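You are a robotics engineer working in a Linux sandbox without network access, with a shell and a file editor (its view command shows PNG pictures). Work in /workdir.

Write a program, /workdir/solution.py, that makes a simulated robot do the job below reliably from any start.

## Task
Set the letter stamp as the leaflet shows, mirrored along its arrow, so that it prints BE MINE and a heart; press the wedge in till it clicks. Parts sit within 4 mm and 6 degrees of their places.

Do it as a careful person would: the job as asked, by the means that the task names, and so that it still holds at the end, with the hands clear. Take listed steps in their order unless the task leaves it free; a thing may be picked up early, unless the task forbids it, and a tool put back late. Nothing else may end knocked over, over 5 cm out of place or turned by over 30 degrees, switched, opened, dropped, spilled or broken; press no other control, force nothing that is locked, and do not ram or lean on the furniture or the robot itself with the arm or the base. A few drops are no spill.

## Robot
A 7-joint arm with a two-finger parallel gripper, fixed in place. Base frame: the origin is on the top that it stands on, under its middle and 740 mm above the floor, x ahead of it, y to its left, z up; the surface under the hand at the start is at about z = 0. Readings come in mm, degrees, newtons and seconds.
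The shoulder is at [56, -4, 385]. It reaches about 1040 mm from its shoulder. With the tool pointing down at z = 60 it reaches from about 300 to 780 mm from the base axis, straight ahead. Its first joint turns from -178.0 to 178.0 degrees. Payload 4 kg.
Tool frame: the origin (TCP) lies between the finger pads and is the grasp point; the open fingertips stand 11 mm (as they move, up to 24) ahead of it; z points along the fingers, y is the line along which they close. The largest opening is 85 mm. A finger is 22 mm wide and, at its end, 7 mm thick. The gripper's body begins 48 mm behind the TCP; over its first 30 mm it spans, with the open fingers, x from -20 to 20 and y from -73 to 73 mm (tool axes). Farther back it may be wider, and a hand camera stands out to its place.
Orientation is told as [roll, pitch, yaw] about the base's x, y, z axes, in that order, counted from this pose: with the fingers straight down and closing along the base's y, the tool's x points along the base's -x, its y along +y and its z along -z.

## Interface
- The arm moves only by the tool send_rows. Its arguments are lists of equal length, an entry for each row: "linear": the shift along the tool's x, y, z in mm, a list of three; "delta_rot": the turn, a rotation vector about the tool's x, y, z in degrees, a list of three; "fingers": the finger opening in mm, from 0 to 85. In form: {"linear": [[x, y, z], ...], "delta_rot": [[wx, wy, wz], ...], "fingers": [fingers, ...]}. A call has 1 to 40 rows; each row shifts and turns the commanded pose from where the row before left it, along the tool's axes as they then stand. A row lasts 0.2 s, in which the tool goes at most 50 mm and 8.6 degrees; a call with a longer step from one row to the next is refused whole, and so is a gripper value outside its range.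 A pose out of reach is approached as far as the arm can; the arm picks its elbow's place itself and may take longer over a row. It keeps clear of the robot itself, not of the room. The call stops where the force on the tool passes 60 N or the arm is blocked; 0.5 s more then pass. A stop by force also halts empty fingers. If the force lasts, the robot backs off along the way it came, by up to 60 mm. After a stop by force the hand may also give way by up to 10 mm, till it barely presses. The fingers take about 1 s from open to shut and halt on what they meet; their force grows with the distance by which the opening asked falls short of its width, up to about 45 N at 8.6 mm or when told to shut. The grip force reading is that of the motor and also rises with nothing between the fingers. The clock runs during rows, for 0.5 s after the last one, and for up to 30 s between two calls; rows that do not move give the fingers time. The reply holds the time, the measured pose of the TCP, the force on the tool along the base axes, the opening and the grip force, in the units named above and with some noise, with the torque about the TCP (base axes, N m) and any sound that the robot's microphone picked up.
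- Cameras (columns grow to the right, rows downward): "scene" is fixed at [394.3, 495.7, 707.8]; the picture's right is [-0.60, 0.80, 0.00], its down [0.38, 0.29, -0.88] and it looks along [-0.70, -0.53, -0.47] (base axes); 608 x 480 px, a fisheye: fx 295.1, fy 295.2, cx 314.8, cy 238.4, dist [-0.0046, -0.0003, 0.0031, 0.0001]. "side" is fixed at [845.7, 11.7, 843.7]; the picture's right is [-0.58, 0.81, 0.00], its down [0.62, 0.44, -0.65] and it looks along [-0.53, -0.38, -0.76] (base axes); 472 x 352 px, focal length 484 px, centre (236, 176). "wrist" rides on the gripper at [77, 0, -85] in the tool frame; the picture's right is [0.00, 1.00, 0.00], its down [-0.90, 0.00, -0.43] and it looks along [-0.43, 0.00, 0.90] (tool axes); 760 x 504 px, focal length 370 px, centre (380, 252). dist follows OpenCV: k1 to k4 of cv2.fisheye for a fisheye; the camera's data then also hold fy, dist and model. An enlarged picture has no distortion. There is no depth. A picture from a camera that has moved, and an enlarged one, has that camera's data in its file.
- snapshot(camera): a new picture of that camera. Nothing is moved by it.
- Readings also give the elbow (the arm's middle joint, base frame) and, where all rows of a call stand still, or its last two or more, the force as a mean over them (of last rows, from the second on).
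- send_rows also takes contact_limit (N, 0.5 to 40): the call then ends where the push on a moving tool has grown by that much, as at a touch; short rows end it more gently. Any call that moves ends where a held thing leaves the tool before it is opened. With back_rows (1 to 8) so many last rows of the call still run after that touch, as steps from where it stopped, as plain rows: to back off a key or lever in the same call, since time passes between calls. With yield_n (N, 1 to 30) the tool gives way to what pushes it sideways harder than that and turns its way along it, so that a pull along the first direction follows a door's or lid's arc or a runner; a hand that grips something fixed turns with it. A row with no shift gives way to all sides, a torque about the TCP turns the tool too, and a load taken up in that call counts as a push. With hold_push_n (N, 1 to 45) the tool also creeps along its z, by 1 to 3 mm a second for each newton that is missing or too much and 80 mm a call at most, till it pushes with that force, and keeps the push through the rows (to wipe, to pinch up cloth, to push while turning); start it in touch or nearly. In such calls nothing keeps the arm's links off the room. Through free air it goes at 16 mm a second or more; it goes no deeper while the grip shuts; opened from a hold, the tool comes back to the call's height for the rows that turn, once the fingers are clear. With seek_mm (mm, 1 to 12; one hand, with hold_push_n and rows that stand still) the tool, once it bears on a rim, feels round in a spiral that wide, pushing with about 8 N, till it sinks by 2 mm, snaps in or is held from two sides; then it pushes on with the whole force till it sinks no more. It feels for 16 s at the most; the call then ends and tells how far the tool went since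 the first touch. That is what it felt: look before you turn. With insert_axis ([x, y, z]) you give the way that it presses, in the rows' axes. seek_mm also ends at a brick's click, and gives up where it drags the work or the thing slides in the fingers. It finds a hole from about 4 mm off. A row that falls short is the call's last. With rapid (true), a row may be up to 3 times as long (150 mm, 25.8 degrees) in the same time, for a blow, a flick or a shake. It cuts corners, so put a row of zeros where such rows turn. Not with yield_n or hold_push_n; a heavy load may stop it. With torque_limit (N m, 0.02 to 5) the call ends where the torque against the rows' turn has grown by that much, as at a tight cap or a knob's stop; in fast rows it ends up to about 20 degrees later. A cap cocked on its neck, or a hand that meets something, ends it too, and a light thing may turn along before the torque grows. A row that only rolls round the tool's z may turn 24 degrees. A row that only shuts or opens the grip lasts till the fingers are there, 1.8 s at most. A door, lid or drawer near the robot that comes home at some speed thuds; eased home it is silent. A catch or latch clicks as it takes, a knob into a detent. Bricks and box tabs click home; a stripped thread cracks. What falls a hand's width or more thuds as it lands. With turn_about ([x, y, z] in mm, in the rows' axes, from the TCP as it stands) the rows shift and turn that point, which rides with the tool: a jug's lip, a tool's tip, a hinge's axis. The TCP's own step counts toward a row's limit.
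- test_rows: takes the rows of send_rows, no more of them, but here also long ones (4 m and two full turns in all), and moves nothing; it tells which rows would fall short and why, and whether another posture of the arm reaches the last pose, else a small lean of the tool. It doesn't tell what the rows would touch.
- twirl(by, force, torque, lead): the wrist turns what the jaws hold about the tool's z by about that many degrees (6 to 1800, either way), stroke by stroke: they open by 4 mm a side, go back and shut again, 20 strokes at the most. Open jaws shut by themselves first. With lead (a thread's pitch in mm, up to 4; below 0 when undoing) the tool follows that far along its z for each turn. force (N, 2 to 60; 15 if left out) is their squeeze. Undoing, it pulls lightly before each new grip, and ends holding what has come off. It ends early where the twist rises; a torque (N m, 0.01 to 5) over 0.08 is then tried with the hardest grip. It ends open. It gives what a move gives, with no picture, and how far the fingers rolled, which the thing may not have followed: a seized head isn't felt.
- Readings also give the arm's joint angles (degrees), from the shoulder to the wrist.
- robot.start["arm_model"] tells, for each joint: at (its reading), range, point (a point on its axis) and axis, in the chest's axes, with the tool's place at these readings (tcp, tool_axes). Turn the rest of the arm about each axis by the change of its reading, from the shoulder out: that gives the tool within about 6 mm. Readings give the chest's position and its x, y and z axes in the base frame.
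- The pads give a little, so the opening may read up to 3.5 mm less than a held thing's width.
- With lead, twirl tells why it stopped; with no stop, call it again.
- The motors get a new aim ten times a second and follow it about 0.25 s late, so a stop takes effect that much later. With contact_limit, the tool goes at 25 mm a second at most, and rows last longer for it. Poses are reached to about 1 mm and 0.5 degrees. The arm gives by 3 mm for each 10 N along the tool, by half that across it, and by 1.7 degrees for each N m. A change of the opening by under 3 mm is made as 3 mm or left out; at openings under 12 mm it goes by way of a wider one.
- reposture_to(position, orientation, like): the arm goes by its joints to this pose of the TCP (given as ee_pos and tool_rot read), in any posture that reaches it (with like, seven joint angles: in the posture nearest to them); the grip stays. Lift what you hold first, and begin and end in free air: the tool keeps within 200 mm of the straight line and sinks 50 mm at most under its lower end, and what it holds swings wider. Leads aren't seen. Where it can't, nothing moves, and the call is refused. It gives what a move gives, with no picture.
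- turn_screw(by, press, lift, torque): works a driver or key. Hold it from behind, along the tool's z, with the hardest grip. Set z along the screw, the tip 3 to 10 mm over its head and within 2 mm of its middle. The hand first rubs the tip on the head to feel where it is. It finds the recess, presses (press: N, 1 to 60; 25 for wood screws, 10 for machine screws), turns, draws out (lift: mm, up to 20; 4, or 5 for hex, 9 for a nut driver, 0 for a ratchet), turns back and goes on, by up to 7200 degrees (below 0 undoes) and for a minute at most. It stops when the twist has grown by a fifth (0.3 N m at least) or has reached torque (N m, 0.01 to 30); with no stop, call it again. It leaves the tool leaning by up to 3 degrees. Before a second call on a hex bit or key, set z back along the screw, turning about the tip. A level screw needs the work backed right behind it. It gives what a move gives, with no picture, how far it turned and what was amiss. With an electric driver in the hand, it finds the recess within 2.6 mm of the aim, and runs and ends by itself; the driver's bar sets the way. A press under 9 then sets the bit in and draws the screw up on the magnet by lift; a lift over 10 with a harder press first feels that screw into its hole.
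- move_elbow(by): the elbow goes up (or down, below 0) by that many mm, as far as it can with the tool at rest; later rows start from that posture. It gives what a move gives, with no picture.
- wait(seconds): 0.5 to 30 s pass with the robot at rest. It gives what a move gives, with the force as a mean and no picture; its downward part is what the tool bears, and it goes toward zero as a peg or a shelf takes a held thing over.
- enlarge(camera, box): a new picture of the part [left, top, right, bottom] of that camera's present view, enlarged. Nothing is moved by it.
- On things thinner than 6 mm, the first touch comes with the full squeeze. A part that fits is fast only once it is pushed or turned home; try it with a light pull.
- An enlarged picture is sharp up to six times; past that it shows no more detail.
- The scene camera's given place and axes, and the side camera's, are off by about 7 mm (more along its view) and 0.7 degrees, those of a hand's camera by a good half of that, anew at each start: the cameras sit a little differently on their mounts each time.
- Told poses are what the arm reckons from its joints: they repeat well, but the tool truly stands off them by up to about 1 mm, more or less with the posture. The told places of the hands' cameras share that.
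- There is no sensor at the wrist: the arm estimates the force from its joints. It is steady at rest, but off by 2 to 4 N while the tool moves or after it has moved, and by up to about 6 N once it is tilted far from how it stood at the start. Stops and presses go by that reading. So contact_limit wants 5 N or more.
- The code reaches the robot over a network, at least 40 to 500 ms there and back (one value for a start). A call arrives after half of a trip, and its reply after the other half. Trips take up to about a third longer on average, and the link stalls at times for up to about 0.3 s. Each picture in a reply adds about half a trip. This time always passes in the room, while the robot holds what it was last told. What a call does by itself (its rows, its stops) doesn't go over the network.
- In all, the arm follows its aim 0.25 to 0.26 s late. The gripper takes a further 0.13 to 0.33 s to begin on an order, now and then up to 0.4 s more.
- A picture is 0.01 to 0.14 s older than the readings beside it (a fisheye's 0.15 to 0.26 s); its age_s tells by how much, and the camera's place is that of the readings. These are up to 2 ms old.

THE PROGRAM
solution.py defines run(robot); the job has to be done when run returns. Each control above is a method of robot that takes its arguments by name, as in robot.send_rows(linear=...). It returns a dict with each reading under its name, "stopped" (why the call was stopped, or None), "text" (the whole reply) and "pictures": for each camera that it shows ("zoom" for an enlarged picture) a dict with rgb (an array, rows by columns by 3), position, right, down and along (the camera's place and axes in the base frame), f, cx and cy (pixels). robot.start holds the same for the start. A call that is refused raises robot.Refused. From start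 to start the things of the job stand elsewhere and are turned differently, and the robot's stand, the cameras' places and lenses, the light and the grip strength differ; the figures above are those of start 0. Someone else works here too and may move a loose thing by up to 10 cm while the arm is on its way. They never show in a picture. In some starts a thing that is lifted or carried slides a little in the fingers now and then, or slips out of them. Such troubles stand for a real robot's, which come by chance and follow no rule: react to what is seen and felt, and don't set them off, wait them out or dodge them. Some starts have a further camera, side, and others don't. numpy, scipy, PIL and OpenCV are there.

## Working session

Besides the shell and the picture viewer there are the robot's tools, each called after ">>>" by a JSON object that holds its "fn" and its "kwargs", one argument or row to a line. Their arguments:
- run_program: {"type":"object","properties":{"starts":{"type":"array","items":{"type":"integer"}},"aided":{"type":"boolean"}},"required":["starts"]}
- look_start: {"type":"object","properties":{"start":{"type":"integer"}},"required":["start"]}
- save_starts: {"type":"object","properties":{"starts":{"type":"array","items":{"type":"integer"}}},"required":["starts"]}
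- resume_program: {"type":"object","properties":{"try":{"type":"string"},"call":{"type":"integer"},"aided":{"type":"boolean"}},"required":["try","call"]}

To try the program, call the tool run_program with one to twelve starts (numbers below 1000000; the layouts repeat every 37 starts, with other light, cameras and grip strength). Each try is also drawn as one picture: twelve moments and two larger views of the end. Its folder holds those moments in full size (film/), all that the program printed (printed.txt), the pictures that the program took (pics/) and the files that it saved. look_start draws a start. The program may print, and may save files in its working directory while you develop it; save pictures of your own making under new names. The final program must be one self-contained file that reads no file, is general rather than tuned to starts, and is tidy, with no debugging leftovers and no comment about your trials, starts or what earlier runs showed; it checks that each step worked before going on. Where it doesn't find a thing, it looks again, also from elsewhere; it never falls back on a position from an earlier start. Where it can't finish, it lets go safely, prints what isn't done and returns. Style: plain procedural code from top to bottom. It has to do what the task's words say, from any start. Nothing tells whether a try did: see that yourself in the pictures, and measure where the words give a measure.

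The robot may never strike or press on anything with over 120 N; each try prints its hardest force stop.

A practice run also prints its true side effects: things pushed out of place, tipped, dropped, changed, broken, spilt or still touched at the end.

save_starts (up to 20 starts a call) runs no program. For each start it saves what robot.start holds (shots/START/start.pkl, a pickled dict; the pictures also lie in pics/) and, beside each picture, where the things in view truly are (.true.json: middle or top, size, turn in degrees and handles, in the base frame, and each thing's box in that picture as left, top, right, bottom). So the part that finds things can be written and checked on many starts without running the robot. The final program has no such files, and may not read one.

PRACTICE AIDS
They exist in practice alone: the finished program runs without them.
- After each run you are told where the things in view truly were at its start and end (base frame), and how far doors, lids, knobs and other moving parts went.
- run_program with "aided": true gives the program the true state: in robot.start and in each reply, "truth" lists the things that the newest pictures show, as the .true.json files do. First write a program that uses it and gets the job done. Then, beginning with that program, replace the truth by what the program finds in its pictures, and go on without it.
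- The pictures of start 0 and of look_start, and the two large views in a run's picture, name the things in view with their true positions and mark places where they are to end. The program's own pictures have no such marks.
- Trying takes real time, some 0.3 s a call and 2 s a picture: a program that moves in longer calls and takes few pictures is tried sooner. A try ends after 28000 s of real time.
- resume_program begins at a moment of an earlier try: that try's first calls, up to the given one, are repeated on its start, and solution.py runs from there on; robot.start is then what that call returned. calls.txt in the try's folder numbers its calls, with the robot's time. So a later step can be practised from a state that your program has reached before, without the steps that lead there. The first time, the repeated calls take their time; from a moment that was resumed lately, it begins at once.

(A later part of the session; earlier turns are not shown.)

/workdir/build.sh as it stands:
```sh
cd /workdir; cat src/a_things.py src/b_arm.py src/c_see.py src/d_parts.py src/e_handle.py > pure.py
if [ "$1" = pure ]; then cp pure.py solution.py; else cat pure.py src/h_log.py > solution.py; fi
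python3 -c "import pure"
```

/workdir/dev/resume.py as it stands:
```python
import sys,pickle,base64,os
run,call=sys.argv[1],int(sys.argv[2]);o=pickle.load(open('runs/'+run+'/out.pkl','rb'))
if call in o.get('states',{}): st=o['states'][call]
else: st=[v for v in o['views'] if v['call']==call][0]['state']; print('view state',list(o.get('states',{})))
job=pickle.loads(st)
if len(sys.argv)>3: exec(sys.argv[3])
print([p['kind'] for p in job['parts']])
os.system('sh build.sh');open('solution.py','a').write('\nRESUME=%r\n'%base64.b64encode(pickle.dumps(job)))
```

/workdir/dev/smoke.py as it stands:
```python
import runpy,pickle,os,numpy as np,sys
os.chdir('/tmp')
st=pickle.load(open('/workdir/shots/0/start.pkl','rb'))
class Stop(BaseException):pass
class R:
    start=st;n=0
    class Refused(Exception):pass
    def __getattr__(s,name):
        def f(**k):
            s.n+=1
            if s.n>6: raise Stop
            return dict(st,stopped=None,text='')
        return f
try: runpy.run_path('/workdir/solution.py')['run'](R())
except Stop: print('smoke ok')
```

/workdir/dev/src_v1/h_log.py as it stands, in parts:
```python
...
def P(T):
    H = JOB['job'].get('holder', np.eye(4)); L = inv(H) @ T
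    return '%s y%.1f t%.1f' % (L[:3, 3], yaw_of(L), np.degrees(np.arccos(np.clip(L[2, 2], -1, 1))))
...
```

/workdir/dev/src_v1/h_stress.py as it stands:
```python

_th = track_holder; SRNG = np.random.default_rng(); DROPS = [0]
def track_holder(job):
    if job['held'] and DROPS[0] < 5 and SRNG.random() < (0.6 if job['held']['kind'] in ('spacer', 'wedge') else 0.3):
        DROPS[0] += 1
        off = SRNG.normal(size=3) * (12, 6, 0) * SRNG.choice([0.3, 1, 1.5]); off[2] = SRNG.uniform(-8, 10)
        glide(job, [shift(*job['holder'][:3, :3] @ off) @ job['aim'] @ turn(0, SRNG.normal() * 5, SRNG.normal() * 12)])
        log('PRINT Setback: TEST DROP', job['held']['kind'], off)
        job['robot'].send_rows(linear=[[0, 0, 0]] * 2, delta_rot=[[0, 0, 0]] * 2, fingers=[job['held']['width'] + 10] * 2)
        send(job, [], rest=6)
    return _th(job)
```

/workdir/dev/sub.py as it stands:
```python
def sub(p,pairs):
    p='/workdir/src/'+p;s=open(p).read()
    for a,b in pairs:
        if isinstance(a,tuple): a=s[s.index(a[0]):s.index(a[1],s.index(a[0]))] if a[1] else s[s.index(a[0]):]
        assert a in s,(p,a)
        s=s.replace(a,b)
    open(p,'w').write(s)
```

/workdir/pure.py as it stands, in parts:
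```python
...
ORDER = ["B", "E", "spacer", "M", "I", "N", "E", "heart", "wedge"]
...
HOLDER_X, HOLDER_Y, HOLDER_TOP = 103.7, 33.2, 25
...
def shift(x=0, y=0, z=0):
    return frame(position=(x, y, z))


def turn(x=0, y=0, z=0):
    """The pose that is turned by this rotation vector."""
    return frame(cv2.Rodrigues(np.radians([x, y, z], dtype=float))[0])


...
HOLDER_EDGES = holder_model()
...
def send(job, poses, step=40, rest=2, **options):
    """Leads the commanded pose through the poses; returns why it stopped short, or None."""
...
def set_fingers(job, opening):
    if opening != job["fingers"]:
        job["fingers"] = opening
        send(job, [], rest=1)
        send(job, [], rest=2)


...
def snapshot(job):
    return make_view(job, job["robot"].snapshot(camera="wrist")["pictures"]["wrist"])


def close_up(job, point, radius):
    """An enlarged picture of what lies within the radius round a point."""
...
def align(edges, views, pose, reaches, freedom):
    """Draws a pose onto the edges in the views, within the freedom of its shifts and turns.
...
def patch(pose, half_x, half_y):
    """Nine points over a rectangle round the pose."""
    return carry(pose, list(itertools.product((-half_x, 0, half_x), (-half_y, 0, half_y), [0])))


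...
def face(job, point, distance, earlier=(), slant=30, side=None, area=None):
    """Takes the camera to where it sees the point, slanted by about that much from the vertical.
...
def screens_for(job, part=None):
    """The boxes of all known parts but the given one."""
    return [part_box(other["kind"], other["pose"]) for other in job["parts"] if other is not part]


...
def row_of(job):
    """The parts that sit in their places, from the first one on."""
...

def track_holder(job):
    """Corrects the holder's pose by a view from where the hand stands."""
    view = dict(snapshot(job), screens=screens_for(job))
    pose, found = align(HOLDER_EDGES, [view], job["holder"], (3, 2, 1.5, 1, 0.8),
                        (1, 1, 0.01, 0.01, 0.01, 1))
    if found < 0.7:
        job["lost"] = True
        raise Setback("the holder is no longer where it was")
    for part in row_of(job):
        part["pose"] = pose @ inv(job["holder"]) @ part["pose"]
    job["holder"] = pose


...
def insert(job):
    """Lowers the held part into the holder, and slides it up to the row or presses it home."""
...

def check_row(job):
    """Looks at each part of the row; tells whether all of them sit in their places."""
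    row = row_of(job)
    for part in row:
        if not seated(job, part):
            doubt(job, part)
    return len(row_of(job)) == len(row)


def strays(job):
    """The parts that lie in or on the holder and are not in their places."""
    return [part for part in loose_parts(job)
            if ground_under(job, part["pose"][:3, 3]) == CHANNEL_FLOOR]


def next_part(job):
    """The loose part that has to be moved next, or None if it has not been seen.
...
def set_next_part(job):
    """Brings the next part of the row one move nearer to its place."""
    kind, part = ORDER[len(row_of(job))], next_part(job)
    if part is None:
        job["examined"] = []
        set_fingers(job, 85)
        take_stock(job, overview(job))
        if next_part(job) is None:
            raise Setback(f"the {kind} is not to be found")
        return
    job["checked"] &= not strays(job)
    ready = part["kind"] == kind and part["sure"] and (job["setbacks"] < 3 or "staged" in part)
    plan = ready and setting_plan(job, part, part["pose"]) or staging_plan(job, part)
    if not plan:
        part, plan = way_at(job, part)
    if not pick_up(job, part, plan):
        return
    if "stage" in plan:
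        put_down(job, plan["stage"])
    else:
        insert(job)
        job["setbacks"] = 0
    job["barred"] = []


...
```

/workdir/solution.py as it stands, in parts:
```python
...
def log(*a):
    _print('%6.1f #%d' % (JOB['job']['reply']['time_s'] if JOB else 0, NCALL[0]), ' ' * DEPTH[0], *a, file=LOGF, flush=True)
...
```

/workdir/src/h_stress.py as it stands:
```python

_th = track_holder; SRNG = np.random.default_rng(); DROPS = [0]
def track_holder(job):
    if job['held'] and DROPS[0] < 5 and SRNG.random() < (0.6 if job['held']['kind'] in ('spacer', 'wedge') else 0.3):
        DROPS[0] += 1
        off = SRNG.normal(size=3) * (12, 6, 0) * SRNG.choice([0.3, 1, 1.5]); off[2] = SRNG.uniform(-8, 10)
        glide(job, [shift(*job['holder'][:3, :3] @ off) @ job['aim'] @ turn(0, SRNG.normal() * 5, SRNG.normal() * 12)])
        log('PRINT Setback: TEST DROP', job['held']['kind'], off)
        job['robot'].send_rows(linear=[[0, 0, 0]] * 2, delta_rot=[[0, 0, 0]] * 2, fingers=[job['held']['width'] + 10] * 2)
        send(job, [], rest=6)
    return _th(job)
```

```bash
cd /workdir; grep -v "fit_level" runs/028_start13/log.txt | cut -c1-160; python3 dev/resume.py 025_start13 317 "
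import numpy as np
sys.path.insert(0,'.')
import pure as P
row=P.row_of(job); H=job['holder']; M=H@P.shift(35,-20)@P.turn(z=3)@np.linalg.inv(H)
for p in row: p['pose']=M@p['pose']
job['holder']=M@H
"
```

```text
 620.5 #0  LOOP
 620.5 #0  > pick_up  wedge@[-56.4 -95.5  19. ] y-97.4 t0.0 plan w20 o36 stage False
 637.3 #11   strange_spots []
 644.6 #15   lower 0.5 [-0.9, 0.0, 0.4] None
 651.2 #20  > insert 
 656.3 #24   track_holder 0.91
 656.3 #25   in hand True [-0.  -0.1 -0.8] [ 0.  -0.9 -0. ] 0.79 20.0
 663.1 #29   lower 1.6 [-0.3, -0.9, 2.1] None
 663.1 #29   PRINT Setback: TEST no press
 668.1 #34  LOOP
 682.8 #52  LOOP
 682.8 #52  > press_wedge 
 694.3 #59   lower 0.9 [-0.7, 0.6, 0.3] None
 696.5 #61   TEXT ['heard: snap'] snap
 706.7 #65  LOOP
 717.0 #80  LOOP
 719.1 #81  PRINT The stamp is set, and its wedge has clicked home.
 719.1 #81  PRINT row 9 cpu 4
['N', 'wedge', 'O', 'E', 'L', 'heart', 'B', 'E', 'spacer', 'M', 'I']
```

>>> {"fn": "resume_program", "kwargs": {
  "try": "025_start13",
  "call": 317,
  "aided": true
}}

```text
start 13: the program ran to its end; ended at 2964 s after 1449 calls; force stops 0; side effects: none; picture: runs/029_start13/film.png
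truly, at the start (base frame, mm): letter b block middle [554.0, 283.0, 20.0], turned 146.0 degrees; letter e block middle [487.0, 201.0, 20.0], turned 68.0 degrees; dark spacer block middle [413.0, 45.0, 18.0], turned 14.0 degrees; letter m block middle [690.0, 63.0, 20.0], turned 138.0 degrees; letter i block middle [415.0, 125.0, 20.0], turned -67.0 degrees; letter n block middle [541.0, 213.0, 20.0], turned 28.0 degrees; letter e block middle [758.0, 102.0, 20.0], turned 162.0 degrees; heart block middle [451.0, 97.0, 20.0], turned -172.0 degrees; yellow wedge middle [659.0, 419.0, 6.0], turned -13.0 degrees; stamp holder middle [598.0, 139.0, 17.0], turned -135.0 degrees; green project board middle [600.0, 140.0, 4.0], turned -135.0 degrees; letter o block middle [787.0, 186.0, 20.0], turned -145.0 degrees; letter l block middle [359.0, 34.0, 20.0], turned -123.0 degrees; letter stamp leaflet middle [796.0, -53.0, 133.0], turned -135.0 degrees
truly, at the end (base frame, mm): letter b block middle [544.0, 84.0, 26.0], turned -136.0 degrees; letter e block middle [487.0, 201.0, 20.0], turned 68.0 degrees; dark spacer block middle [569.0, 109.0, 24.0], turned 46.0 degrees; letter m block middle [588.0, -3.0, 20.0], turned -135.0 degrees; letter i block middle [627.0, 60.0, 20.0], turned 45.0 degrees; letter n block middle [541.0, 213.0, 20.0], turned 28.0 degrees; letter e block middle [558.0, 98.0, 26.0], turned -135.0 degrees; heart block middle [451.0, 97.0, 20.0], turned -172.0 degrees; yellow wedge middle [659.0, 419.0, 6.0], turned -13.0 degrees; letter o block middle [787.0, 186.0, 20.0], turned -145.0 degrees; stamp holder middle [599.0, 138.0, 17.0], turned -135.0 degrees; green project board middle [600.0, 140.0, 4.0], turned -135.0 degrees; letter stamp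 leaflet middle [796.0, -53.0, 133.0], turned -135.0 degrees; letter l block middle [359.0, 34.0, 20.0], turned -123.0 degrees
Setback: there is no way to take hold of the N
Setback: the M is no longer where it was
Setback: there is no way to take hold of the E
Setback: there is no way to take hold of the E
Setback: there is no way to take hold of the B
Setback: there is no way to take hold of the E
Setback: there is no way to take hold of the E
Setback: there is no way to take hold of the E
Setback: there is no way to take hold of the E
Setback: there is no way to take hold of the E
Setback: there is no way to take hold of the E
Setback: there is no way to take hold of the E
Setback: there is no way to take hold of the E
Not done: setting the N, setting the E, setting the heart, setting the wedge, pressing the wedge home.
row 5 cpu 1781
```

```bash
cd /workdir; python3 - <<'E'
import sys; sys.path.insert(0,'dev')
from sub import sub
sub('e_handle.py',[
('''def track_holder(job):
    """Corrects the holder's pose by a view from where the hand stands."""
    view = dict(snapshot(job), screens=screens_for(job))
    pose, found = align(HOLDER_EDGES, [view], job["holder"], (3, 2, 1.5, 1, 0.8),
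                        (1, 1, 0.01, 0.01, 0.01, 1))
''','''def track_holder(job, view):
    """Corrects the holder's pose by a near view, and notices if it has been moved."""
    pose, found = align(HOLDER_EDGES, [dict(view, screens=screens_for(job))], job["holder"],
                        (3, 2, 1.5, 1, 0.8), (1, 1, 0.01, 0.01, 0.01, 1))
'''),
('''        track_holder(job)
''','''        track_holder(job, snapshot(job))
'''),
('''def check_row(job):
''','''def check_holder(job):
    """Goes to see whether the holder is still where it was."""
    top = job["holder"] @ shift(z=HOLDER_TOP)
    set_fingers(job, 85)
    face(job, top[:3, 3], 215, slant=15, area=patch(top, HOLDER_X, HOLDER_Y))
    track_holder(job, close_up(job, top[:3, 3], 100))


def check_row(job):
'''),
('''    kind, part = ORDER[len(row_of(job))], next_part(job)
''','''    if job["setbacks"] or strays(job):
        check_holder(job)
    kind, part = ORDER[len(row_of(job))], next_part(job)
'''),
])
s=open('src/h_stress.py').read().replace('def track_holder(job):','def track_holder(job, view):').replace('        send(job, [], rest=6)\n    return _th(job)','        send(job, [], rest=6)\n    return _th(job, view)')
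open('src/h_stress.py','w').write(s)
E
cat > /tmp/mv.txt <<'E'
import numpy as np
sys.path.insert(0,'.')
import pure as P
row=P.row_of(job); H=job['holder']; M=H@P.shift(35,-20)@P.turn(z=3)@np.linalg.inv(H)
for p in row: p['pose']=M@p['pose']
job['holder']=M@H
E
python3 dev/resume.py 025_start13 317 "$(cat /tmp/mv.txt)"
```

```text
['N', 'wedge', 'O', 'E', 'L', 'heart', 'B', 'E', 'spacer', 'M', 'I']
```

>>> {"fn": "resume_program", "kwargs": {
  "try": "025_start13",
  "call": 317,
  "aided": true
}}

```text
start 13: the program ran to its end; ended at 888 s after 362 calls; force stops 0; side effects: none; picture: runs/030_start13/film.png
truly, at the start (base frame, mm): letter b block middle [554.0, 283.0, 20.0], turned 146.0 degrees; letter e block middle [487.0, 201.0, 20.0], turned 68.0 degrees; dark spacer block middle [413.0, 45.0, 18.0], turned 14.0 degrees; letter m block middle [690.0, 63.0, 20.0], turned 138.0 degrees; letter i block middle [415.0, 125.0, 20.0], turned -67.0 degrees; letter n block middle [541.0, 213.0, 20.0], turned 28.0 degrees; letter e block middle [758.0, 102.0, 20.0], turned 162.0 degrees; heart block middle [451.0, 97.0, 20.0], turned -172.0 degrees; yellow wedge middle [659.0, 419.0, 6.0], turned -13.0 degrees; stamp holder middle [598.0, 139.0, 17.0], turned -135.0 degrees; green project board middle [600.0, 140.0, 4.0], turned -135.0 degrees; letter o block middle [787.0, 186.0, 20.0], turned -145.0 degrees; letter l block middle [359.0, 34.0, 20.0], turned -123.0 degrees; letter stamp leaflet middle [796.0, -53.0, 133.0], turned -135.0 degrees
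truly, at the end (base frame, mm): letter b block middle [542.0, 83.0, 26.0], turned -135.0 degrees; letter e block middle [626.0, 166.0, 26.0], turned -135.0 degrees; dark spacer block middle [568.0, 107.0, 24.0], turned 45.0 degrees; letter m block middle [584.0, 123.0, 26.0], turned -135.0 degrees; letter i block middle [598.0, 138.0, 26.0], turned 45.0 degrees; letter n block middle [610.0, 151.0, 26.0], turned -135.0 degrees; letter e block middle [556.0, 97.0, 26.0], turned -135.0 degrees; heart block middle [642.0, 182.0, 26.0], turned -135.0 degrees; yellow wedge middle [657.0, 197.0, 25.0], turned 45.0 degrees; stamp holder middle [598.0, 138.0, 17.0], turned -135.0 degrees; green project board middle [600.0, 140.0, 4.0], turned -135.0 degrees; letter o block middle [787.0, 186.0, 20.0], turned -145.0 degrees; letter l block middle [359.0, 34.0, 20.0], turned -123.0 degrees; letter stamp leaflet middle [796.0, -53.0, 133.0], turned -135.0 degrees
Setback: the holder is no longer where it was
The stamp is set, and its wedge has clicked home.
row 9 cpu 28
```

```bash
cd /workdir; grep -E "track_holder|start_afresh" runs/030_start13/log.txt | cut -c1-100; cat > src/h_stress2.py <<'E'

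_ins = insert; WHEN = [int(SRNG.integers(1, 16))]
def insert(job):
    WHEN[0] -= 1
    if WHEN[0] == 0:
        H = job['holder']; d = SRNG.normal(size=2) * (30, 15); M = H @ shift(*d) @ turn(z=SRNG.normal() * 3) @ inv(H)
        for p in row_of(job): p['pose'] = M @ p['pose']
        job['holder'] = M @ H; log('PRINT Setback: TEST HOLDER', d)
    _ins(job)
E
sh build.sh; sed 's/DROPS\[0\] < 5/DROPS[0] < 3/' src/h_stress.py >> solution.py; cat src/h_stress2.py >> solution.py; python3 dev/smoke.py
```

```text
 446.6 #27  > start_afresh 
 603.7 #145  track_holder 0.83
 639.6 #170   track_holder 0.93
 694.5 #208   track_holder 0.91
 736.3 #240   track_holder 0.91
 851.3 #330   track_holder 0.90
Setback: the arm fell short of its aim
smoke ok
```

>>> {"fn": "run_program", "kwargs": {
  "starts": [27,28,29,34,35,5,8],
  "aided": true
}}

```text
start 27: the program ran to its end; ended at 490 s after 390 calls; force stops 0; side effects: none; picture: runs/031_start27/film.png
truly, at the start (base frame, mm): letter b block middle [65.0, 353.0, 20.0], turned 44.0 degrees; letter e block middle [263.0, 196.0, 20.0], turned -43.0 degrees; dark spacer block middle [620.0, 193.0, 18.0], turned 86.0 degrees; letter m block middle [570.0, 317.0, 20.0], turned -75.0 degrees; letter i block middle [433.0, 264.0, 20.0], turned -162.0 degrees; letter n block middle [82.0, 477.0, 17.0], turned 47.0 degrees; letter e block middle [327.0, 452.0, 20.0], turned -37.0 degrees; heart block middle [649.0, 458.0, 20.0], turned 25.0 degrees; yellow wedge middle [378.0, 230.0, 14.0], turned 143.0 degrees; letter o block middle [212.0, 425.0, 20.0], turned -10.0 degrees; stamp holder middle [379.0, 325.0, 17.0], turned 0.0 degrees; letter stamp leaflet middle [351.0, 600.0, 133.0], turned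 0.0 degrees; green project board middle [377.0, 325.0, 4.0], turned 0.0 degrees
truly, at the end (base frame, mm): letter b block middle [65.0, 353.0, 20.0], turned 44.0 degrees; letter e block middle [263.0, 196.0, 20.0], turned -43.0 degrees; dark spacer block middle [620.0, 193.0, 18.0], turned 86.0 degrees; letter m block middle [570.0, 317.0, 20.0], turned -75.0 degrees; letter i block middle [433.0, 264.0, 20.0], turned -162.0 degrees; letter n block middle [82.0, 477.0, 17.0], turned 47.0 degrees; letter e block middle [327.0, 452.0, 20.0], turned -37.0 degrees; heart block middle [649.0, 458.0, 20.0], turned 25.0 degrees; yellow wedge middle [378.0, 230.0, 14.0], turned 143.0 degrees; stamp holder middle [379.0, 325.0, 17.0], turned 0.0 degrees; green project board middle [377.0, 325.0, 4.0], turned 0.0 degrees; letter l block middle [622.0, 230.0, 20.0], turned 12.0 degrees; letter o block middle [212.0, 425.0, 20.0], turned -10.0 degrees
Setback: there is no place to look from
Setback: there is no place to look from
Setback: there is no place to look from
Setback: there is no place to look from
Setback: there is no place to look from
Setback: there is no place to look from
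Setback: there is no place to look from
Setback: there is no place to look from
Setback: there is no place to look from
Setback: there is no place to look from
Setback: there is no place to look from
Setback: there is no place to look from
Setback: there is no place to look from
Not done: setting the B, setting the E, setting the spacer, setting the M, setting the I, setting the N, setting the E, setting the heart, setting the wedge, pressing the wedge home.
row 0 cpu 19

start 28: the program ran to its end; ended at 2012 s after 1288 calls; force stops 0; side effects: none; picture: runs/031_start28/film.png
truly, at the start (base frame, mm): letter b block middle [610.0, 353.0, 20.0], turned 131.0 degrees; letter e block middle [349.0, 33.0, 20.0], turned -43.0 degrees; dark spacer block middle [323.0, -140.0, 7.0], turned -37.0 degrees; letter m block middle [595.0, 88.0, 20.0], turned 41.0 degrees; letter i block middle [316.0, 145.0, 12.0], turned -59.0 degrees; letter n block middle [578.0, 301.0, 20.0], turned -55.0 degrees; letter e block middle [660.0, 112.0, 20.0], turned -17.0 degrees; heart block middle [428.0, -149.0, 20.0], turned 124.0 degrees; yellow wedge middle [746.0, 327.0, 14.0], turned -87.0 degrees
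truly, at the end (base frame, mm): letter b block middle [472.0, 83.0, 26.0], turned -135.0 degrees; letter e block middle [485.0, 97.0, 26.0], turned -135.0 degrees; dark spacer block middle [497.0, 108.0, 24.0], turned -135.0 degrees; letter m block middle [513.0, 123.0, 26.0], turned -135.0 degrees; letter i block middle [528.0, 139.0, 26.0], turned 45.0 degrees; letter n block middle [540.0, 151.0, 26.0], turned -135.0 degrees; letter e block middle [555.0, 166.0, 26.0], turned -135.0 degrees; heart block middle [571.0, 182.0, 26.0], turned -135.0 degrees; yellow wedge middle [586.0, 197.0, 25.0], turned 45.0 degrees; stamp holder middle [528.0, 138.0, 17.0], turned -135.0 degrees; green project board middle [529.0, 140.0, 4.0], turned -135.0 degrees; letter o block middle [716.0, 186.0, 20.0], turned -145.0 degrees; letter l block middle [288.0, 34.0, 20.0], turned -123.0 degrees; letter stamp leaflet middle [712.0, -66.0, 133.0], turned -135.0 degrees
Setback: the I slipped out of the fingers
Setback: the N slipped out of the fingers
Setback: the holder is no longer where it was
Setback: the N slipped out of the fingers
Setback: the wedge slipped out of the fingers
Setback: the wedge slipped out of the fingers
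The stamp is set, and its wedge has clicked home.
row 9 cpu 96

start 29: the program ran to its end; ended at 1980 s after 1093 calls; force stops 0; side effects: none; picture: runs/031_start29/film.png
truly, at the start (base frame, mm): letter b block middle [625.0, 369.0, 17.0], turned -84.0 degrees; letter e block middle [436.0, 146.0, 20.0], turned 177.0 degrees; dark spacer block middle [332.0, 118.0, 18.0], turned 162.0 degrees; letter m block middle [422.0, -108.0, 20.0], turned 130.0 degrees; letter i block middle [727.0, 218.0, 20.0], turned -129.0 degrees; letter n block middle [694.0, 279.0, 20.0], turned -168.0 degrees; letter e block middle [511.0, 18.0, 20.0], turned 174.0 degrees; heart block middle [373.0, -200.0, 20.0], turned -52.0 degrees; yellow wedge middle [446.0, 238.0, 14.0], turned -19.0 degrees
truly, at the end (base frame, mm): letter b block middle [401.0, 12.0, 26.0], turned -135.0 degrees; letter e block middle [545.0, 213.0, 20.0], turned 177.0 degrees; dark spacer block middle [426.0, 37.0, 24.0], turned 45.0 degrees; letter m block middle [442.0, 53.0, 26.0], turned -135.0 degrees; letter i block middle [465.0, 69.0, 31.0], turned -103.0 degrees; letter n block middle [694.0, 279.0, 20.0], turned -168.0 degrees; letter e block middle [415.0, 26.0, 26.0], turned -135.0 degrees; heart block middle [373.0, -200.0, 20.0], turned -52.0 degrees; yellow wedge middle [446.0, 238.0, 14.0], turned -19.0 degrees; stamp holder middle [457.0, 68.0, 17.0], turned -135.0 degrees; green project board middle [458.0, 69.0, 4.0], turned -135.0 degrees; letter o block middle [646.0, 115.0, 20.0], turned -145.0 degrees; letter stamp leaflet middle [616.0, -150.0, 133.0], turned -137.0 degrees; letter l block middle [218.0, -37.0, 20.0], turned -123.0 degrees
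Setback: the spacer slipped out of the fingers
Setback: the spacer slipped out of the fingers
Setback: the I slipped out of the fingers
Setback: the holder is no longer where it was
Setback: the I slipped out of the fingers
Setback: the fingers did not get hold of the I
Setback: the fingers did not get hold of the I
Setback: the fingers did not get hold of the I
Setback: there is no way to take hold of the I
Setback: there is no way to take hold of the I
Setback: there is no way to take hold of the I
Setback: there is no way to take hold of the I
Setback: there is no way to take hold of the I
Setback: there is no way to take hold of the I
Setback: there is no way to take hold of the I
Not done: setting the I, setting the N, setting the E, setting the heart, setting the wedge, pressing the wedge home.
row 4 cpu 534

start 34: the program ran to its end; ended at 1703 s after 1194 calls; force stops 0; side effects: none; picture: runs/031_start34/film.png
truly, at the start (base frame, mm): letter b block middle [476.0, 211.0, 20.0], turned 55.0 degrees; letter e block middle [243.0, -60.0, 20.0], turned 8.0 degrees; dark spacer block middle [423.0, 172.0, 18.0], turned -138.0 degrees; letter m block middle [356.0, -43.0, 20.0], turned -145.0 degrees; letter i block middle [595.0, 334.0, 20.0], turned 99.0 degrees; letter n block middle [689.0, 257.0, 20.0], turned 3.0 degrees; letter e block middle [540.0, 52.0, 20.0], turned 144.0 degrees; heart block middle [310.0, -107.0, 20.0], turned -143.0 degrees; yellow wedge middle [421.0, 255.0, 6.0], turned 124.0 degrees; stamp holder middle [492.0, 103.0, 17.0], turned -135.0 degrees; green project board middle [494.0, 105.0, 4.0], turned -135.0 degrees; letter l block middle [253.0, -1.0, 20.0], turned -123.0 degrees; letter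 o block middle [681.0, 150.0, 20.0], turned -145.0 degrees
truly, at the end (base frame, mm): letter b block middle [436.0, 47.0, 26.0], turned -135.0 degrees; letter e block middle [520.0, 131.0, 26.0], turned -135.0 degrees; dark spacer block middle [462.0, 72.0, 24.0], turned 45.0 degrees; letter m block middle [478.0, 89.0, 26.0], turned -135.0 degrees; letter i block middle [493.0, 103.0, 26.0], turned 45.0 degrees; letter n block middle [505.0, 116.0, 26.0], turned -135.0 degrees; letter e block middle [450.0, 61.0, 26.0], turned -135.0 degrees; heart block middle [536.0, 147.0, 26.0], turned -135.0 degrees; yellow wedge middle [551.0, 162.0, 25.0], turned 45.0 degrees; stamp holder middle [492.0, 103.0, 17.0], turned -135.0 degrees; green project board middle [494.0, 105.0, 4.0], turned -135.0 degrees; letter o block middle [681.0, 150.0, 20.0], turned -145.0 degrees; letter l block middle [253.0, -2.0, 20.0], turned -123.0 degrees; letter stamp leaflet middle [684.0, -67.0, 133.0], turned -136.0 degrees
Setback: the spacer slipped out of the fingers
Setback: the N slipped out of the fingers
Setback: the E slipped out of the fingers
Setback: the holder is no longer where it was
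The stamp is set, and its wedge has clicked home.
row 9 cpu 70

start 35: the program ran to its end; ended at 371 s after 264 calls; force stops 0; side effects: none; picture: runs/031_start35/film.png
truly, at the start (base frame, mm): letter b block middle [649.0, 299.0, 11.0], turned -21.0 degrees; letter e block middle [273.0, -26.0, 20.0], turned 20.0 degrees; dark spacer block middle [356.0, -280.0, 18.0], turned -107.0 degrees; letter m block middle [486.0, -93.0, 20.0], turned 21.0 degrees; letter i block middle [719.0, 143.0, 20.0], turned 14.0 degrees; letter n block middle [462.0, 158.0, 20.0], turned -8.0 degrees; letter e block middle [655.0, 96.0, 20.0], turned 35.0 degrees; heart block middle [284.0, -197.0, 20.0], turned -50.0 degrees; yellow wedge middle [506.0, 202.0, 14.0], turned 149.0 degrees; letter stamp leaflet middle [672.0, -161.0, 133.0], turned -136.0 degrees; stamp holder middle [457.0, -3.0, 17.0], turned -135.0 degrees; green project board middle [458.0, -2.0, 4.0], turned -135.0 degrees; letter l block middle [218.0, -108.0, 20.0], turned -123.0 degrees; letter o block middle [646.0, 44.0, 20.0], turned -145.0 degrees
truly, at the end (base frame, mm): letter b block middle [419.0, 106.0, 19.0], turned -97.0 degrees; letter e block middle [273.0, -25.0, 20.0], turned 20.0 degrees; dark spacer block middle [356.0, -280.0, 18.0], turned -107.0 degrees; letter m block middle [487.0, -93.0, 20.0], turned 21.0 degrees; letter i block middle [719.0, 143.0, 20.0], turned 14.0 degrees; letter n block middle [462.0, 158.0, 20.0], turned -8.0 degrees; letter e block middle [681.0, 172.0, 20.0], turned 36.0 degrees; heart block middle [284.0, -197.0, 20.0], turned -50.0 degrees; yellow wedge middle [506.0, 202.0, 14.0], turned 149.0 degrees; stamp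 holder middle [457.0, -3.0, 17.0], turned -135.0 degrees; green project board middle [458.0, -1.0, 4.0], turned -135.0 degrees; letter o block middle [646.0, 44.0, 20.0], turned -145.0 degrees; letter l block middle [218.0, -108.0, 20.0], turned -123.0 degrees; letter stamp leaflet middle [672.0, -161.0, 133.0], turned -136.0 degrees
Setback: something lies where the B was to be put down
Setback: something lies where the B was to be put down
Setback: something lies where the B was to be put down
Setback: something lies where the B was to be put down
Setback: something lies where the B was to be put down
Setback: there is no free spot on the board
Setback: there is no free spot on the board
Setback: there is no free spot on the board
Setback: there is no free spot on the board
Setback: there is no free spot on the board
Setback: there is no free spot on the board
Setback: there is no free spot on the board
Setback: there is no free spot on the board
Not done: setting the B, setting the E, setting the spacer, setting the M, setting the I, setting the N, setting the E, setting the heart, setting the wedge, pressing the wedge home.
row 0 cpu 22

start 5: the program ran to its end; ended at 1340 s after 718 calls; force stops 0; side effects: none; picture: runs/031_start5/film.png
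truly, at the start (base frame, mm): letter b block middle [589.0, 443.0, 11.0], turned -48.0 degrees; letter e block middle [451.0, 253.0, 20.0], turned -44.0 degrees; dark spacer block middle [322.0, -76.0, 18.0], turned 8.0 degrees; letter m block middle [404.0, -5.0, 20.0], turned -100.0 degrees; letter i block middle [519.0, 228.0, 20.0], turned 177.0 degrees; letter n block middle [547.0, 280.0, 20.0], turned -17.0 degrees; letter e block middle [633.0, 155.0, 20.0], turned 85.0 degrees; heart block middle [385.0, 217.0, 16.0], turned 146.0 degrees; yellow wedge middle [601.0, 313.0, 14.0], turned -105.0 degrees
truly, at the end (base frame, mm): letter b block middle [473.0, 83.0, 26.0], turned -135.0 degrees; letter e block middle [451.0, 253.0, 20.0], turned -44.0 degrees; dark spacer block middle [506.0, 110.0, 27.0], turned 137.0 degrees; letter m block middle [404.0, -5.0, 20.0], turned -99.0 degrees; letter i block middle [519.0, 228.0, 20.0], turned 177.0 degrees; letter n block middle [547.0, 280.0, 20.0], turned -17.0 degrees; letter e block middle [488.0, 98.0, 26.0], turned -135.0 degrees; heart block middle [385.0, 217.0, 16.0], turned 146.0 degrees; yellow wedge middle [601.0, 313.0, 14.0], turned -105.0 degrees; stamp holder middle [528.0, 138.0, 17.0], turned -135.0 degrees; green project board middle [529.0, 140.0, 4.0], turned -135.0 degrees; letter o block middle [716.0, 186.0, 20.0], turned -145.0 degrees; letter stamp leaflet middle [746.0, -19.0, 133.0], turned -134.0 degrees; letter l block middle [289.0, 34.0, 20.0], turned -123.0 degrees
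Setback: the B slipped out of the fingers
Setback: the spacer slipped out of the fingers
Setback: the spacer slipped out of the fingers
Setback: there is no way to take hold of the spacer
Setback: there is no way to take hold of the spacer
Setback: there is no way to take hold of the spacer
Setback: there is no way to take hold of the spacer
Setback: there is no way to take hold of the spacer
Setback: there is no way to take hold of the spacer
Setback: there is no way to take hold of the spacer
Setback: there is no way to take hold of the spacer
Setback: there is no way to take hold of the spacer
Setback: there is no way to take hold of the spacer
Setback: there is no way to take hold of the spacer
Not done: setting the spacer, setting the M, setting the I, setting the N, setting the E, setting the heart, setting the wedge, pressing the wedge home.
row 2 cpu 709

start 8: the program ran to its end; ended at 1 s after 1 calls; force stops 0; side effects: none; picture: runs/031_start8/film.png
truly, at the start (base frame, mm): letter b block middle [511.0, 237.0, 20.0], turned 28.0 degrees; letter e block middle [430.0, 76.0, 20.0], turned -68.0 degrees; dark spacer block middle [350.0, -179.0, 18.0], turned 130.0 degrees; letter m block middle [553.0, -76.0, 20.0], turned 67.0 degrees; letter i block middle [751.0, 311.0, 17.0], turned -37.0 degrees; letter n block middle [527.0, 297.0, 12.0], turned -106.0 degrees; letter e block middle [599.0, 27.0, 20.0], turned 143.0 degrees; heart block middle [264.0, -96.0, 20.0], turned 133.0 degrees; yellow wedge middle [495.0, 165.0, 14.0], turned -164.0 degrees; letter stamp leaflet middle [689.0, -139.0, 133.0], turned -135.0 degrees; stamp holder middle [528.0, 68.0, 17.0], turned -135.0 degrees; letter l block middle [288.0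, -37.0, 20.0], turned -123.0 degrees; green project board middle [529.0, 69.0, 4.0], turned -135.0 degrees
truly, at the end (base frame, mm): letter b block middle [511.0, 237.0, 20.0], turned 28.0 degrees; letter e block middle [430.0, 76.0, 20.0], turned -68.0 degrees; dark spacer block middle [350.0, -179.0, 18.0], turned 130.0 degrees; letter m block middle [553.0, -76.0, 20.0], turned 67.0 degrees; letter i block middle [751.0, 311.0, 17.0], turned -37.0 degrees; letter n block middle [527.0, 297.0, 12.0], turned -106.0 degrees; letter e block middle [599.0, 27.0, 20.0], turned 143.0 degrees; heart block middle [264.0, -96.0, 20.0], turned 133.0 degrees; yellow wedge middle [495.0, 165.0, 14.0], turned -164.0 degrees; letter stamp leaflet middle [689.0, -139.0, 133.0], turned -135.0 degrees; stamp holder middle [528.0, 68.0, 17.0], turned -135.0 degrees; letter l block middle [288.0, -37.0, 20.0], turned -123.0 degrees; green project board middle [529.0, 69.0, 4.0], turned -135.0 degrees
    result = getattr(arr, method)(*args, **kwds)
TypeError: loop of ufunc does not support argument 0 of type function which has no callable rint method

row None cpu 0
```

```bash
cd /workdir; tail -12 runs/031_start8/log.txt | cut -c1-160; echo; grep -v fit_level runs/031_start27/log.txt | cut -c1-160 | head -60; echo; grep -v fit_level runs/031_start35/log.txt | cut -c1-200 | sed -n '/pick_up/,$p' | head -60
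```

```text
  File "solution.py", line 1881, in f
    if n == 'move_elbow' and abs(r['joint angles'][2]) > 35: log('elbow', np.round(s.j), np.round(r['joint angles']), np.subtract(r['ee_pos'], s.p))
                                                                          ~~~~~~~~^^^^^
    return _wrapfunc(a, 'round', decimals=decimals, out=out)
    return _wrapit(obj, method, *args, **kwds)
    result = getattr(arr, method)(*args, **kwds)
TypeError: loop of ufunc does not support argument 0 of type function which has no callable rint method

   0.0 #1  PRINT row None cpu 0

   0.0 #0  LOOP
   0.0 #0  > start_afresh 
   8.9 #7   POSTURE [ 78.  25.  46.  98. -20.  66. -73.]
  11.7 #8   elbow [ 78.  25.  46.  98. -20.  66. -73.] [ 74.  24.  40.  98. -16.  65. -76.] [-0.1  0.3  0.1]
  12.8 #9   POSTURE [  77.   28.   51.   98.  -23.   66. -114.]
  17.4 #12   > overview 
  41.5 #30    ! overview there is no place to look from
  41.5 #30   ! start_afresh there is no place to look from
  41.5 #30  PRINT Setback: there is no place to look from
  41.5 #30  LOOP
  41.5 #30  > start_afresh 
  45.8 #35   > overview 
  63.5 #50    ! overview there is no place to look from
  63.5 #50   ! start_afresh there is no place to look from
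  63.5 #50  PRINT Setback: there is no place to look from
  63.5 #50  LOOP
  63.5 #50  > start_afresh 
  68.5 #55   > overview 
  98.4 #78    ! overview there is no place to look from
  98.4 #78   ! start_afresh there is no place to look from
  98.4 #78  PRINT Setback: there is no place to look from
  98.4 #78  LOOP
  98.4 #78  > start_afresh 
 103.4 #83   > overview 
 147.5 #114    ! overview there is no place to look from
 147.5 #114   ! start_afresh there is no place to look from
 147.5 #114  PRINT Setback: there is no place to look from
 147.5 #114  LOOP
 147.5 #114  > start_afresh 
 160.2 #123   > overview 
 193.8 #147    elbow [  72.    9.   39.  126.   -7.   48. -115.] [  71.    9.   39.  125.   -7.   48. -115.] [ 0.4  0.1 -0.1]
 195.6 #149    ! overview there is no place to look from
 195.6 #149   ! start_afresh there is no place to look from
 195.6 #149  PRINT Setback: there is no place to look from
 195.6 #149  LOOP
 195.6 #149  > start_afresh 
 195.6 #150   elbow [  71.    9.   39.  125.   -7.   48. -115.] [  71.    9.   39.  125.   -7.   48. -115.] [0. 0. 0.]
 202.5 #156   > overview 
 226.6 #176    ! overview there is no place to look from
 226.6 #176   ! start_afresh there is no place to look from
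 226.6 #176  PRINT Setback: there is no place to look from
 226.6 #176  LOOP
 226.6 #176  > start_afresh 
 231.3 #181   > overview 
 274.3 #210    ! overview there is no place to look from
 274.3 #210   ! start_afresh there is no place to look from
 274.3 #210  PRINT Setback: there is no place to look from
 274.3 #210  LOOP
 274.3 #210  > start_afresh 
 280.5 #217   > overview 
 306.9 #238    ! overview there is no place to look from
 306.9 #238   ! start_afresh there is no place to look from
 306.9 #238  PRINT Setback: there is no place to look from
 306.9 #238  LOOP
 306.9 #238  > start_afresh 
 313.0 #245   > overview 
 354.8 #274    ! overview there is no place to look from
 354.8 #274   ! start_afresh there is no place to look from
 354.8 #274  PRINT Setback: there is no place to look from
 354.8 #274  LOOP

 251.6 #174  > pick_up  B@[-349.2  -78.    10.5] y-144.4 t90.0 plan w30 o40 stage [-235.8  -56.8   18.5] y0.0 t90.0
 268.3 #184   strange_spots [[-323.8 -153.8   15. ] | [-365.8 -111.8   15. ]]
 271.5 #186   > examine  [-365.8 -111.8   15. ]
 274.7 #190   > examine  [-323.8 -153.8   15. ]
 278.1 #194  LOOP
 278.1 #194  staging_plan plan w30 o40 stage [-235.8  -56.8   18.5] y0.0 t90.0
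 278.1 #194  > pick_up  B@[-349.3  -77.9   10.5] y-123.8 t90.0 plan w30 o40 stage [-235.8  -56.8   18.5] y0.0 t90.0
 284.2 #201   strange_spots [[-323.8 -155.8   15. ] | [-365.8 -111.8   15. ]]
 291.7 #205   lower 0.7 [0.6, 0.6, 3.1] None
 298.5 #210  > put_down  [-235.8  -56.8   18.5] y0.0 t90.0
 301.9 #214   in hand True [-0.3 -0.  -0.7] [-0.   2.8  0. ] 0.98 30.1
 305.9 #218   STOP stopped in row 9: the force on the tool changed by a [0.1, 0.2, 2.5] 30.1
 308.4 #219   STOP stopped in row 3: the force on the tool changed by a [-0.2, 0.2, 1.6] 30.1
 309.7 #219   lower 18.7 [-0.2, 0.2, 1.6] stopped in row 3: the force on the tool changed by as much as was asked; the commanded pose now lies on the row's line, as far along as the tool got
 311.2 #220   ! put_down something lies where the B was to be put down
 311.2 #220  PRINT Setback: something lies where the B was to be put down
 311.2 #220  LOOP
 311.2 #220  > put_aside 
 311.2 #220   > put_down  [-181.8    0.2   18.5] y-156.8 t90.0
 313.6 #223    in hand True [ 0.5  0.  -3.2] [ -0.  -34.7   0.1] 0.72 30.1
 317.6 #227    STOP stopped in row 11: the force on the tool changed by  [0.0, 0.4, 2.4] 30.1
 320.4 #228    STOP stopped in row 3: the force on the tool changed by a [0.0, 0.8, 2.6] 30.1
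 321.6 #228    lower 13.4 [0.0, 0.8, 2.6] stopped in row 3: the force on the tool changed by as much as was asked; the commanded pose now lies on the row's line, as far along as the tool got
 323.3 #229    ! put_down something lies where the B was to be put down
 323.3 #229   ! put_aside something lies where the B was to be put down
 323.3 #229  PRINT Setback: something lies where the B was to be put down
 323.3 #229  LOOP
 323.3 #229  > put_aside 
 323.3 #229   > put_down  [-91.8  95.2  23.5] y-142.1 t55.3
 326.1 #232    in hand True [ 0.2 -0.1 -3. ] [-0.  -4.2  0.1] 0.78 30.1
 330.0 #236    STOP stopped in row 10: the force on the tool changed by  [0.0, 0.4, 2.1] 30.1
 332.6 #237    STOP stopped in row 3: the force on the tool changed by a [-0.3, 0.4, 2.6] 30.1
 333.9 #237    lower 16.6 [-0.3, 0.4, 2.6] stopped in row 3: the force on the tool changed by as much as was asked; the commanded pose now lies on the row's line, as far along as the tool got
 335.3 #238    ! put_down something lies where the B was to be put down
 335.3 #238   ! put_aside something lies where the B was to be put down
 335.3 #238  PRINT Setback: something lies where the B was to be put down
 335.3 #238  LOOP
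 335.3 #238  > put_aside 
 335.3 #238   > put_down  [-145.8  -56.8   23.5] y-142.4 t55.8
 339.2 #242    in hand True [ 0.1  0.1 -1.8] [ 0.  -1.4  0. ] 0.78 30.1
 343.3 #246    STOP stopped in row 10: the force on the tool changed by  [0.2, 0.4, 2.4] 30.1
 345.9 #247    STOP stopped in row 3: the force on the tool changed by a [-0.7, 1.2, 2.6] 30.1
 347.0 #247    lower 18.9 [-0.7, 1.2, 2.6] stopped in row 3: the force on the tool changed by as much as was asked; the commanded pose now lies on the row's line, as far along as the tool got
 348.4 #248    ! put_down something lies where the B was to be put down
 348.4 #248   ! put_aside something lies where the B was to be put down
 348.4 #248  PRINT Setback: something lies where the B was to be put down
 348.4 #248  LOOP
 348.4 #248  > put_aside 
 348.4 #248   > put_down  [-37.8 -94.9  23.6] y-142.6 t54.6
 351.0 #251    in hand True [ 0.1 -0.  -0.6] [ 0.  -0.7 -0. ] 0.80 30.1
 355.0 #255    STOP stopped in row 9: the force on the tool changed by a [-0.2, -0.7, 2.6] 30.1
 357.4 #256    STOP stopped in row 2: the force on the tool changed by a [-1.0, -0.8, 2.9] 30.1
 358.6 #256    lower 19.0 [-1.0, -0.8, 2.9] stopped in row 2: the force on the tool changed by as much as was asked; the commanded pose now lies on the row's line, as far along as the tool got
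 360.0 #257    ! put_down something lies where the B was to be put down
 360.0 #257   ! put_aside something lies where the B was to be put down
 360.0 #257  PRINT Setback: something lies where the B was to be put down
 360.0 #257  LOOP
 360.0 #257  > put_aside 
 360.0 #257   ! put_aside there is no free spot on the board
 360.0 #257  PRINT Setback: there is no free spot on the board
```

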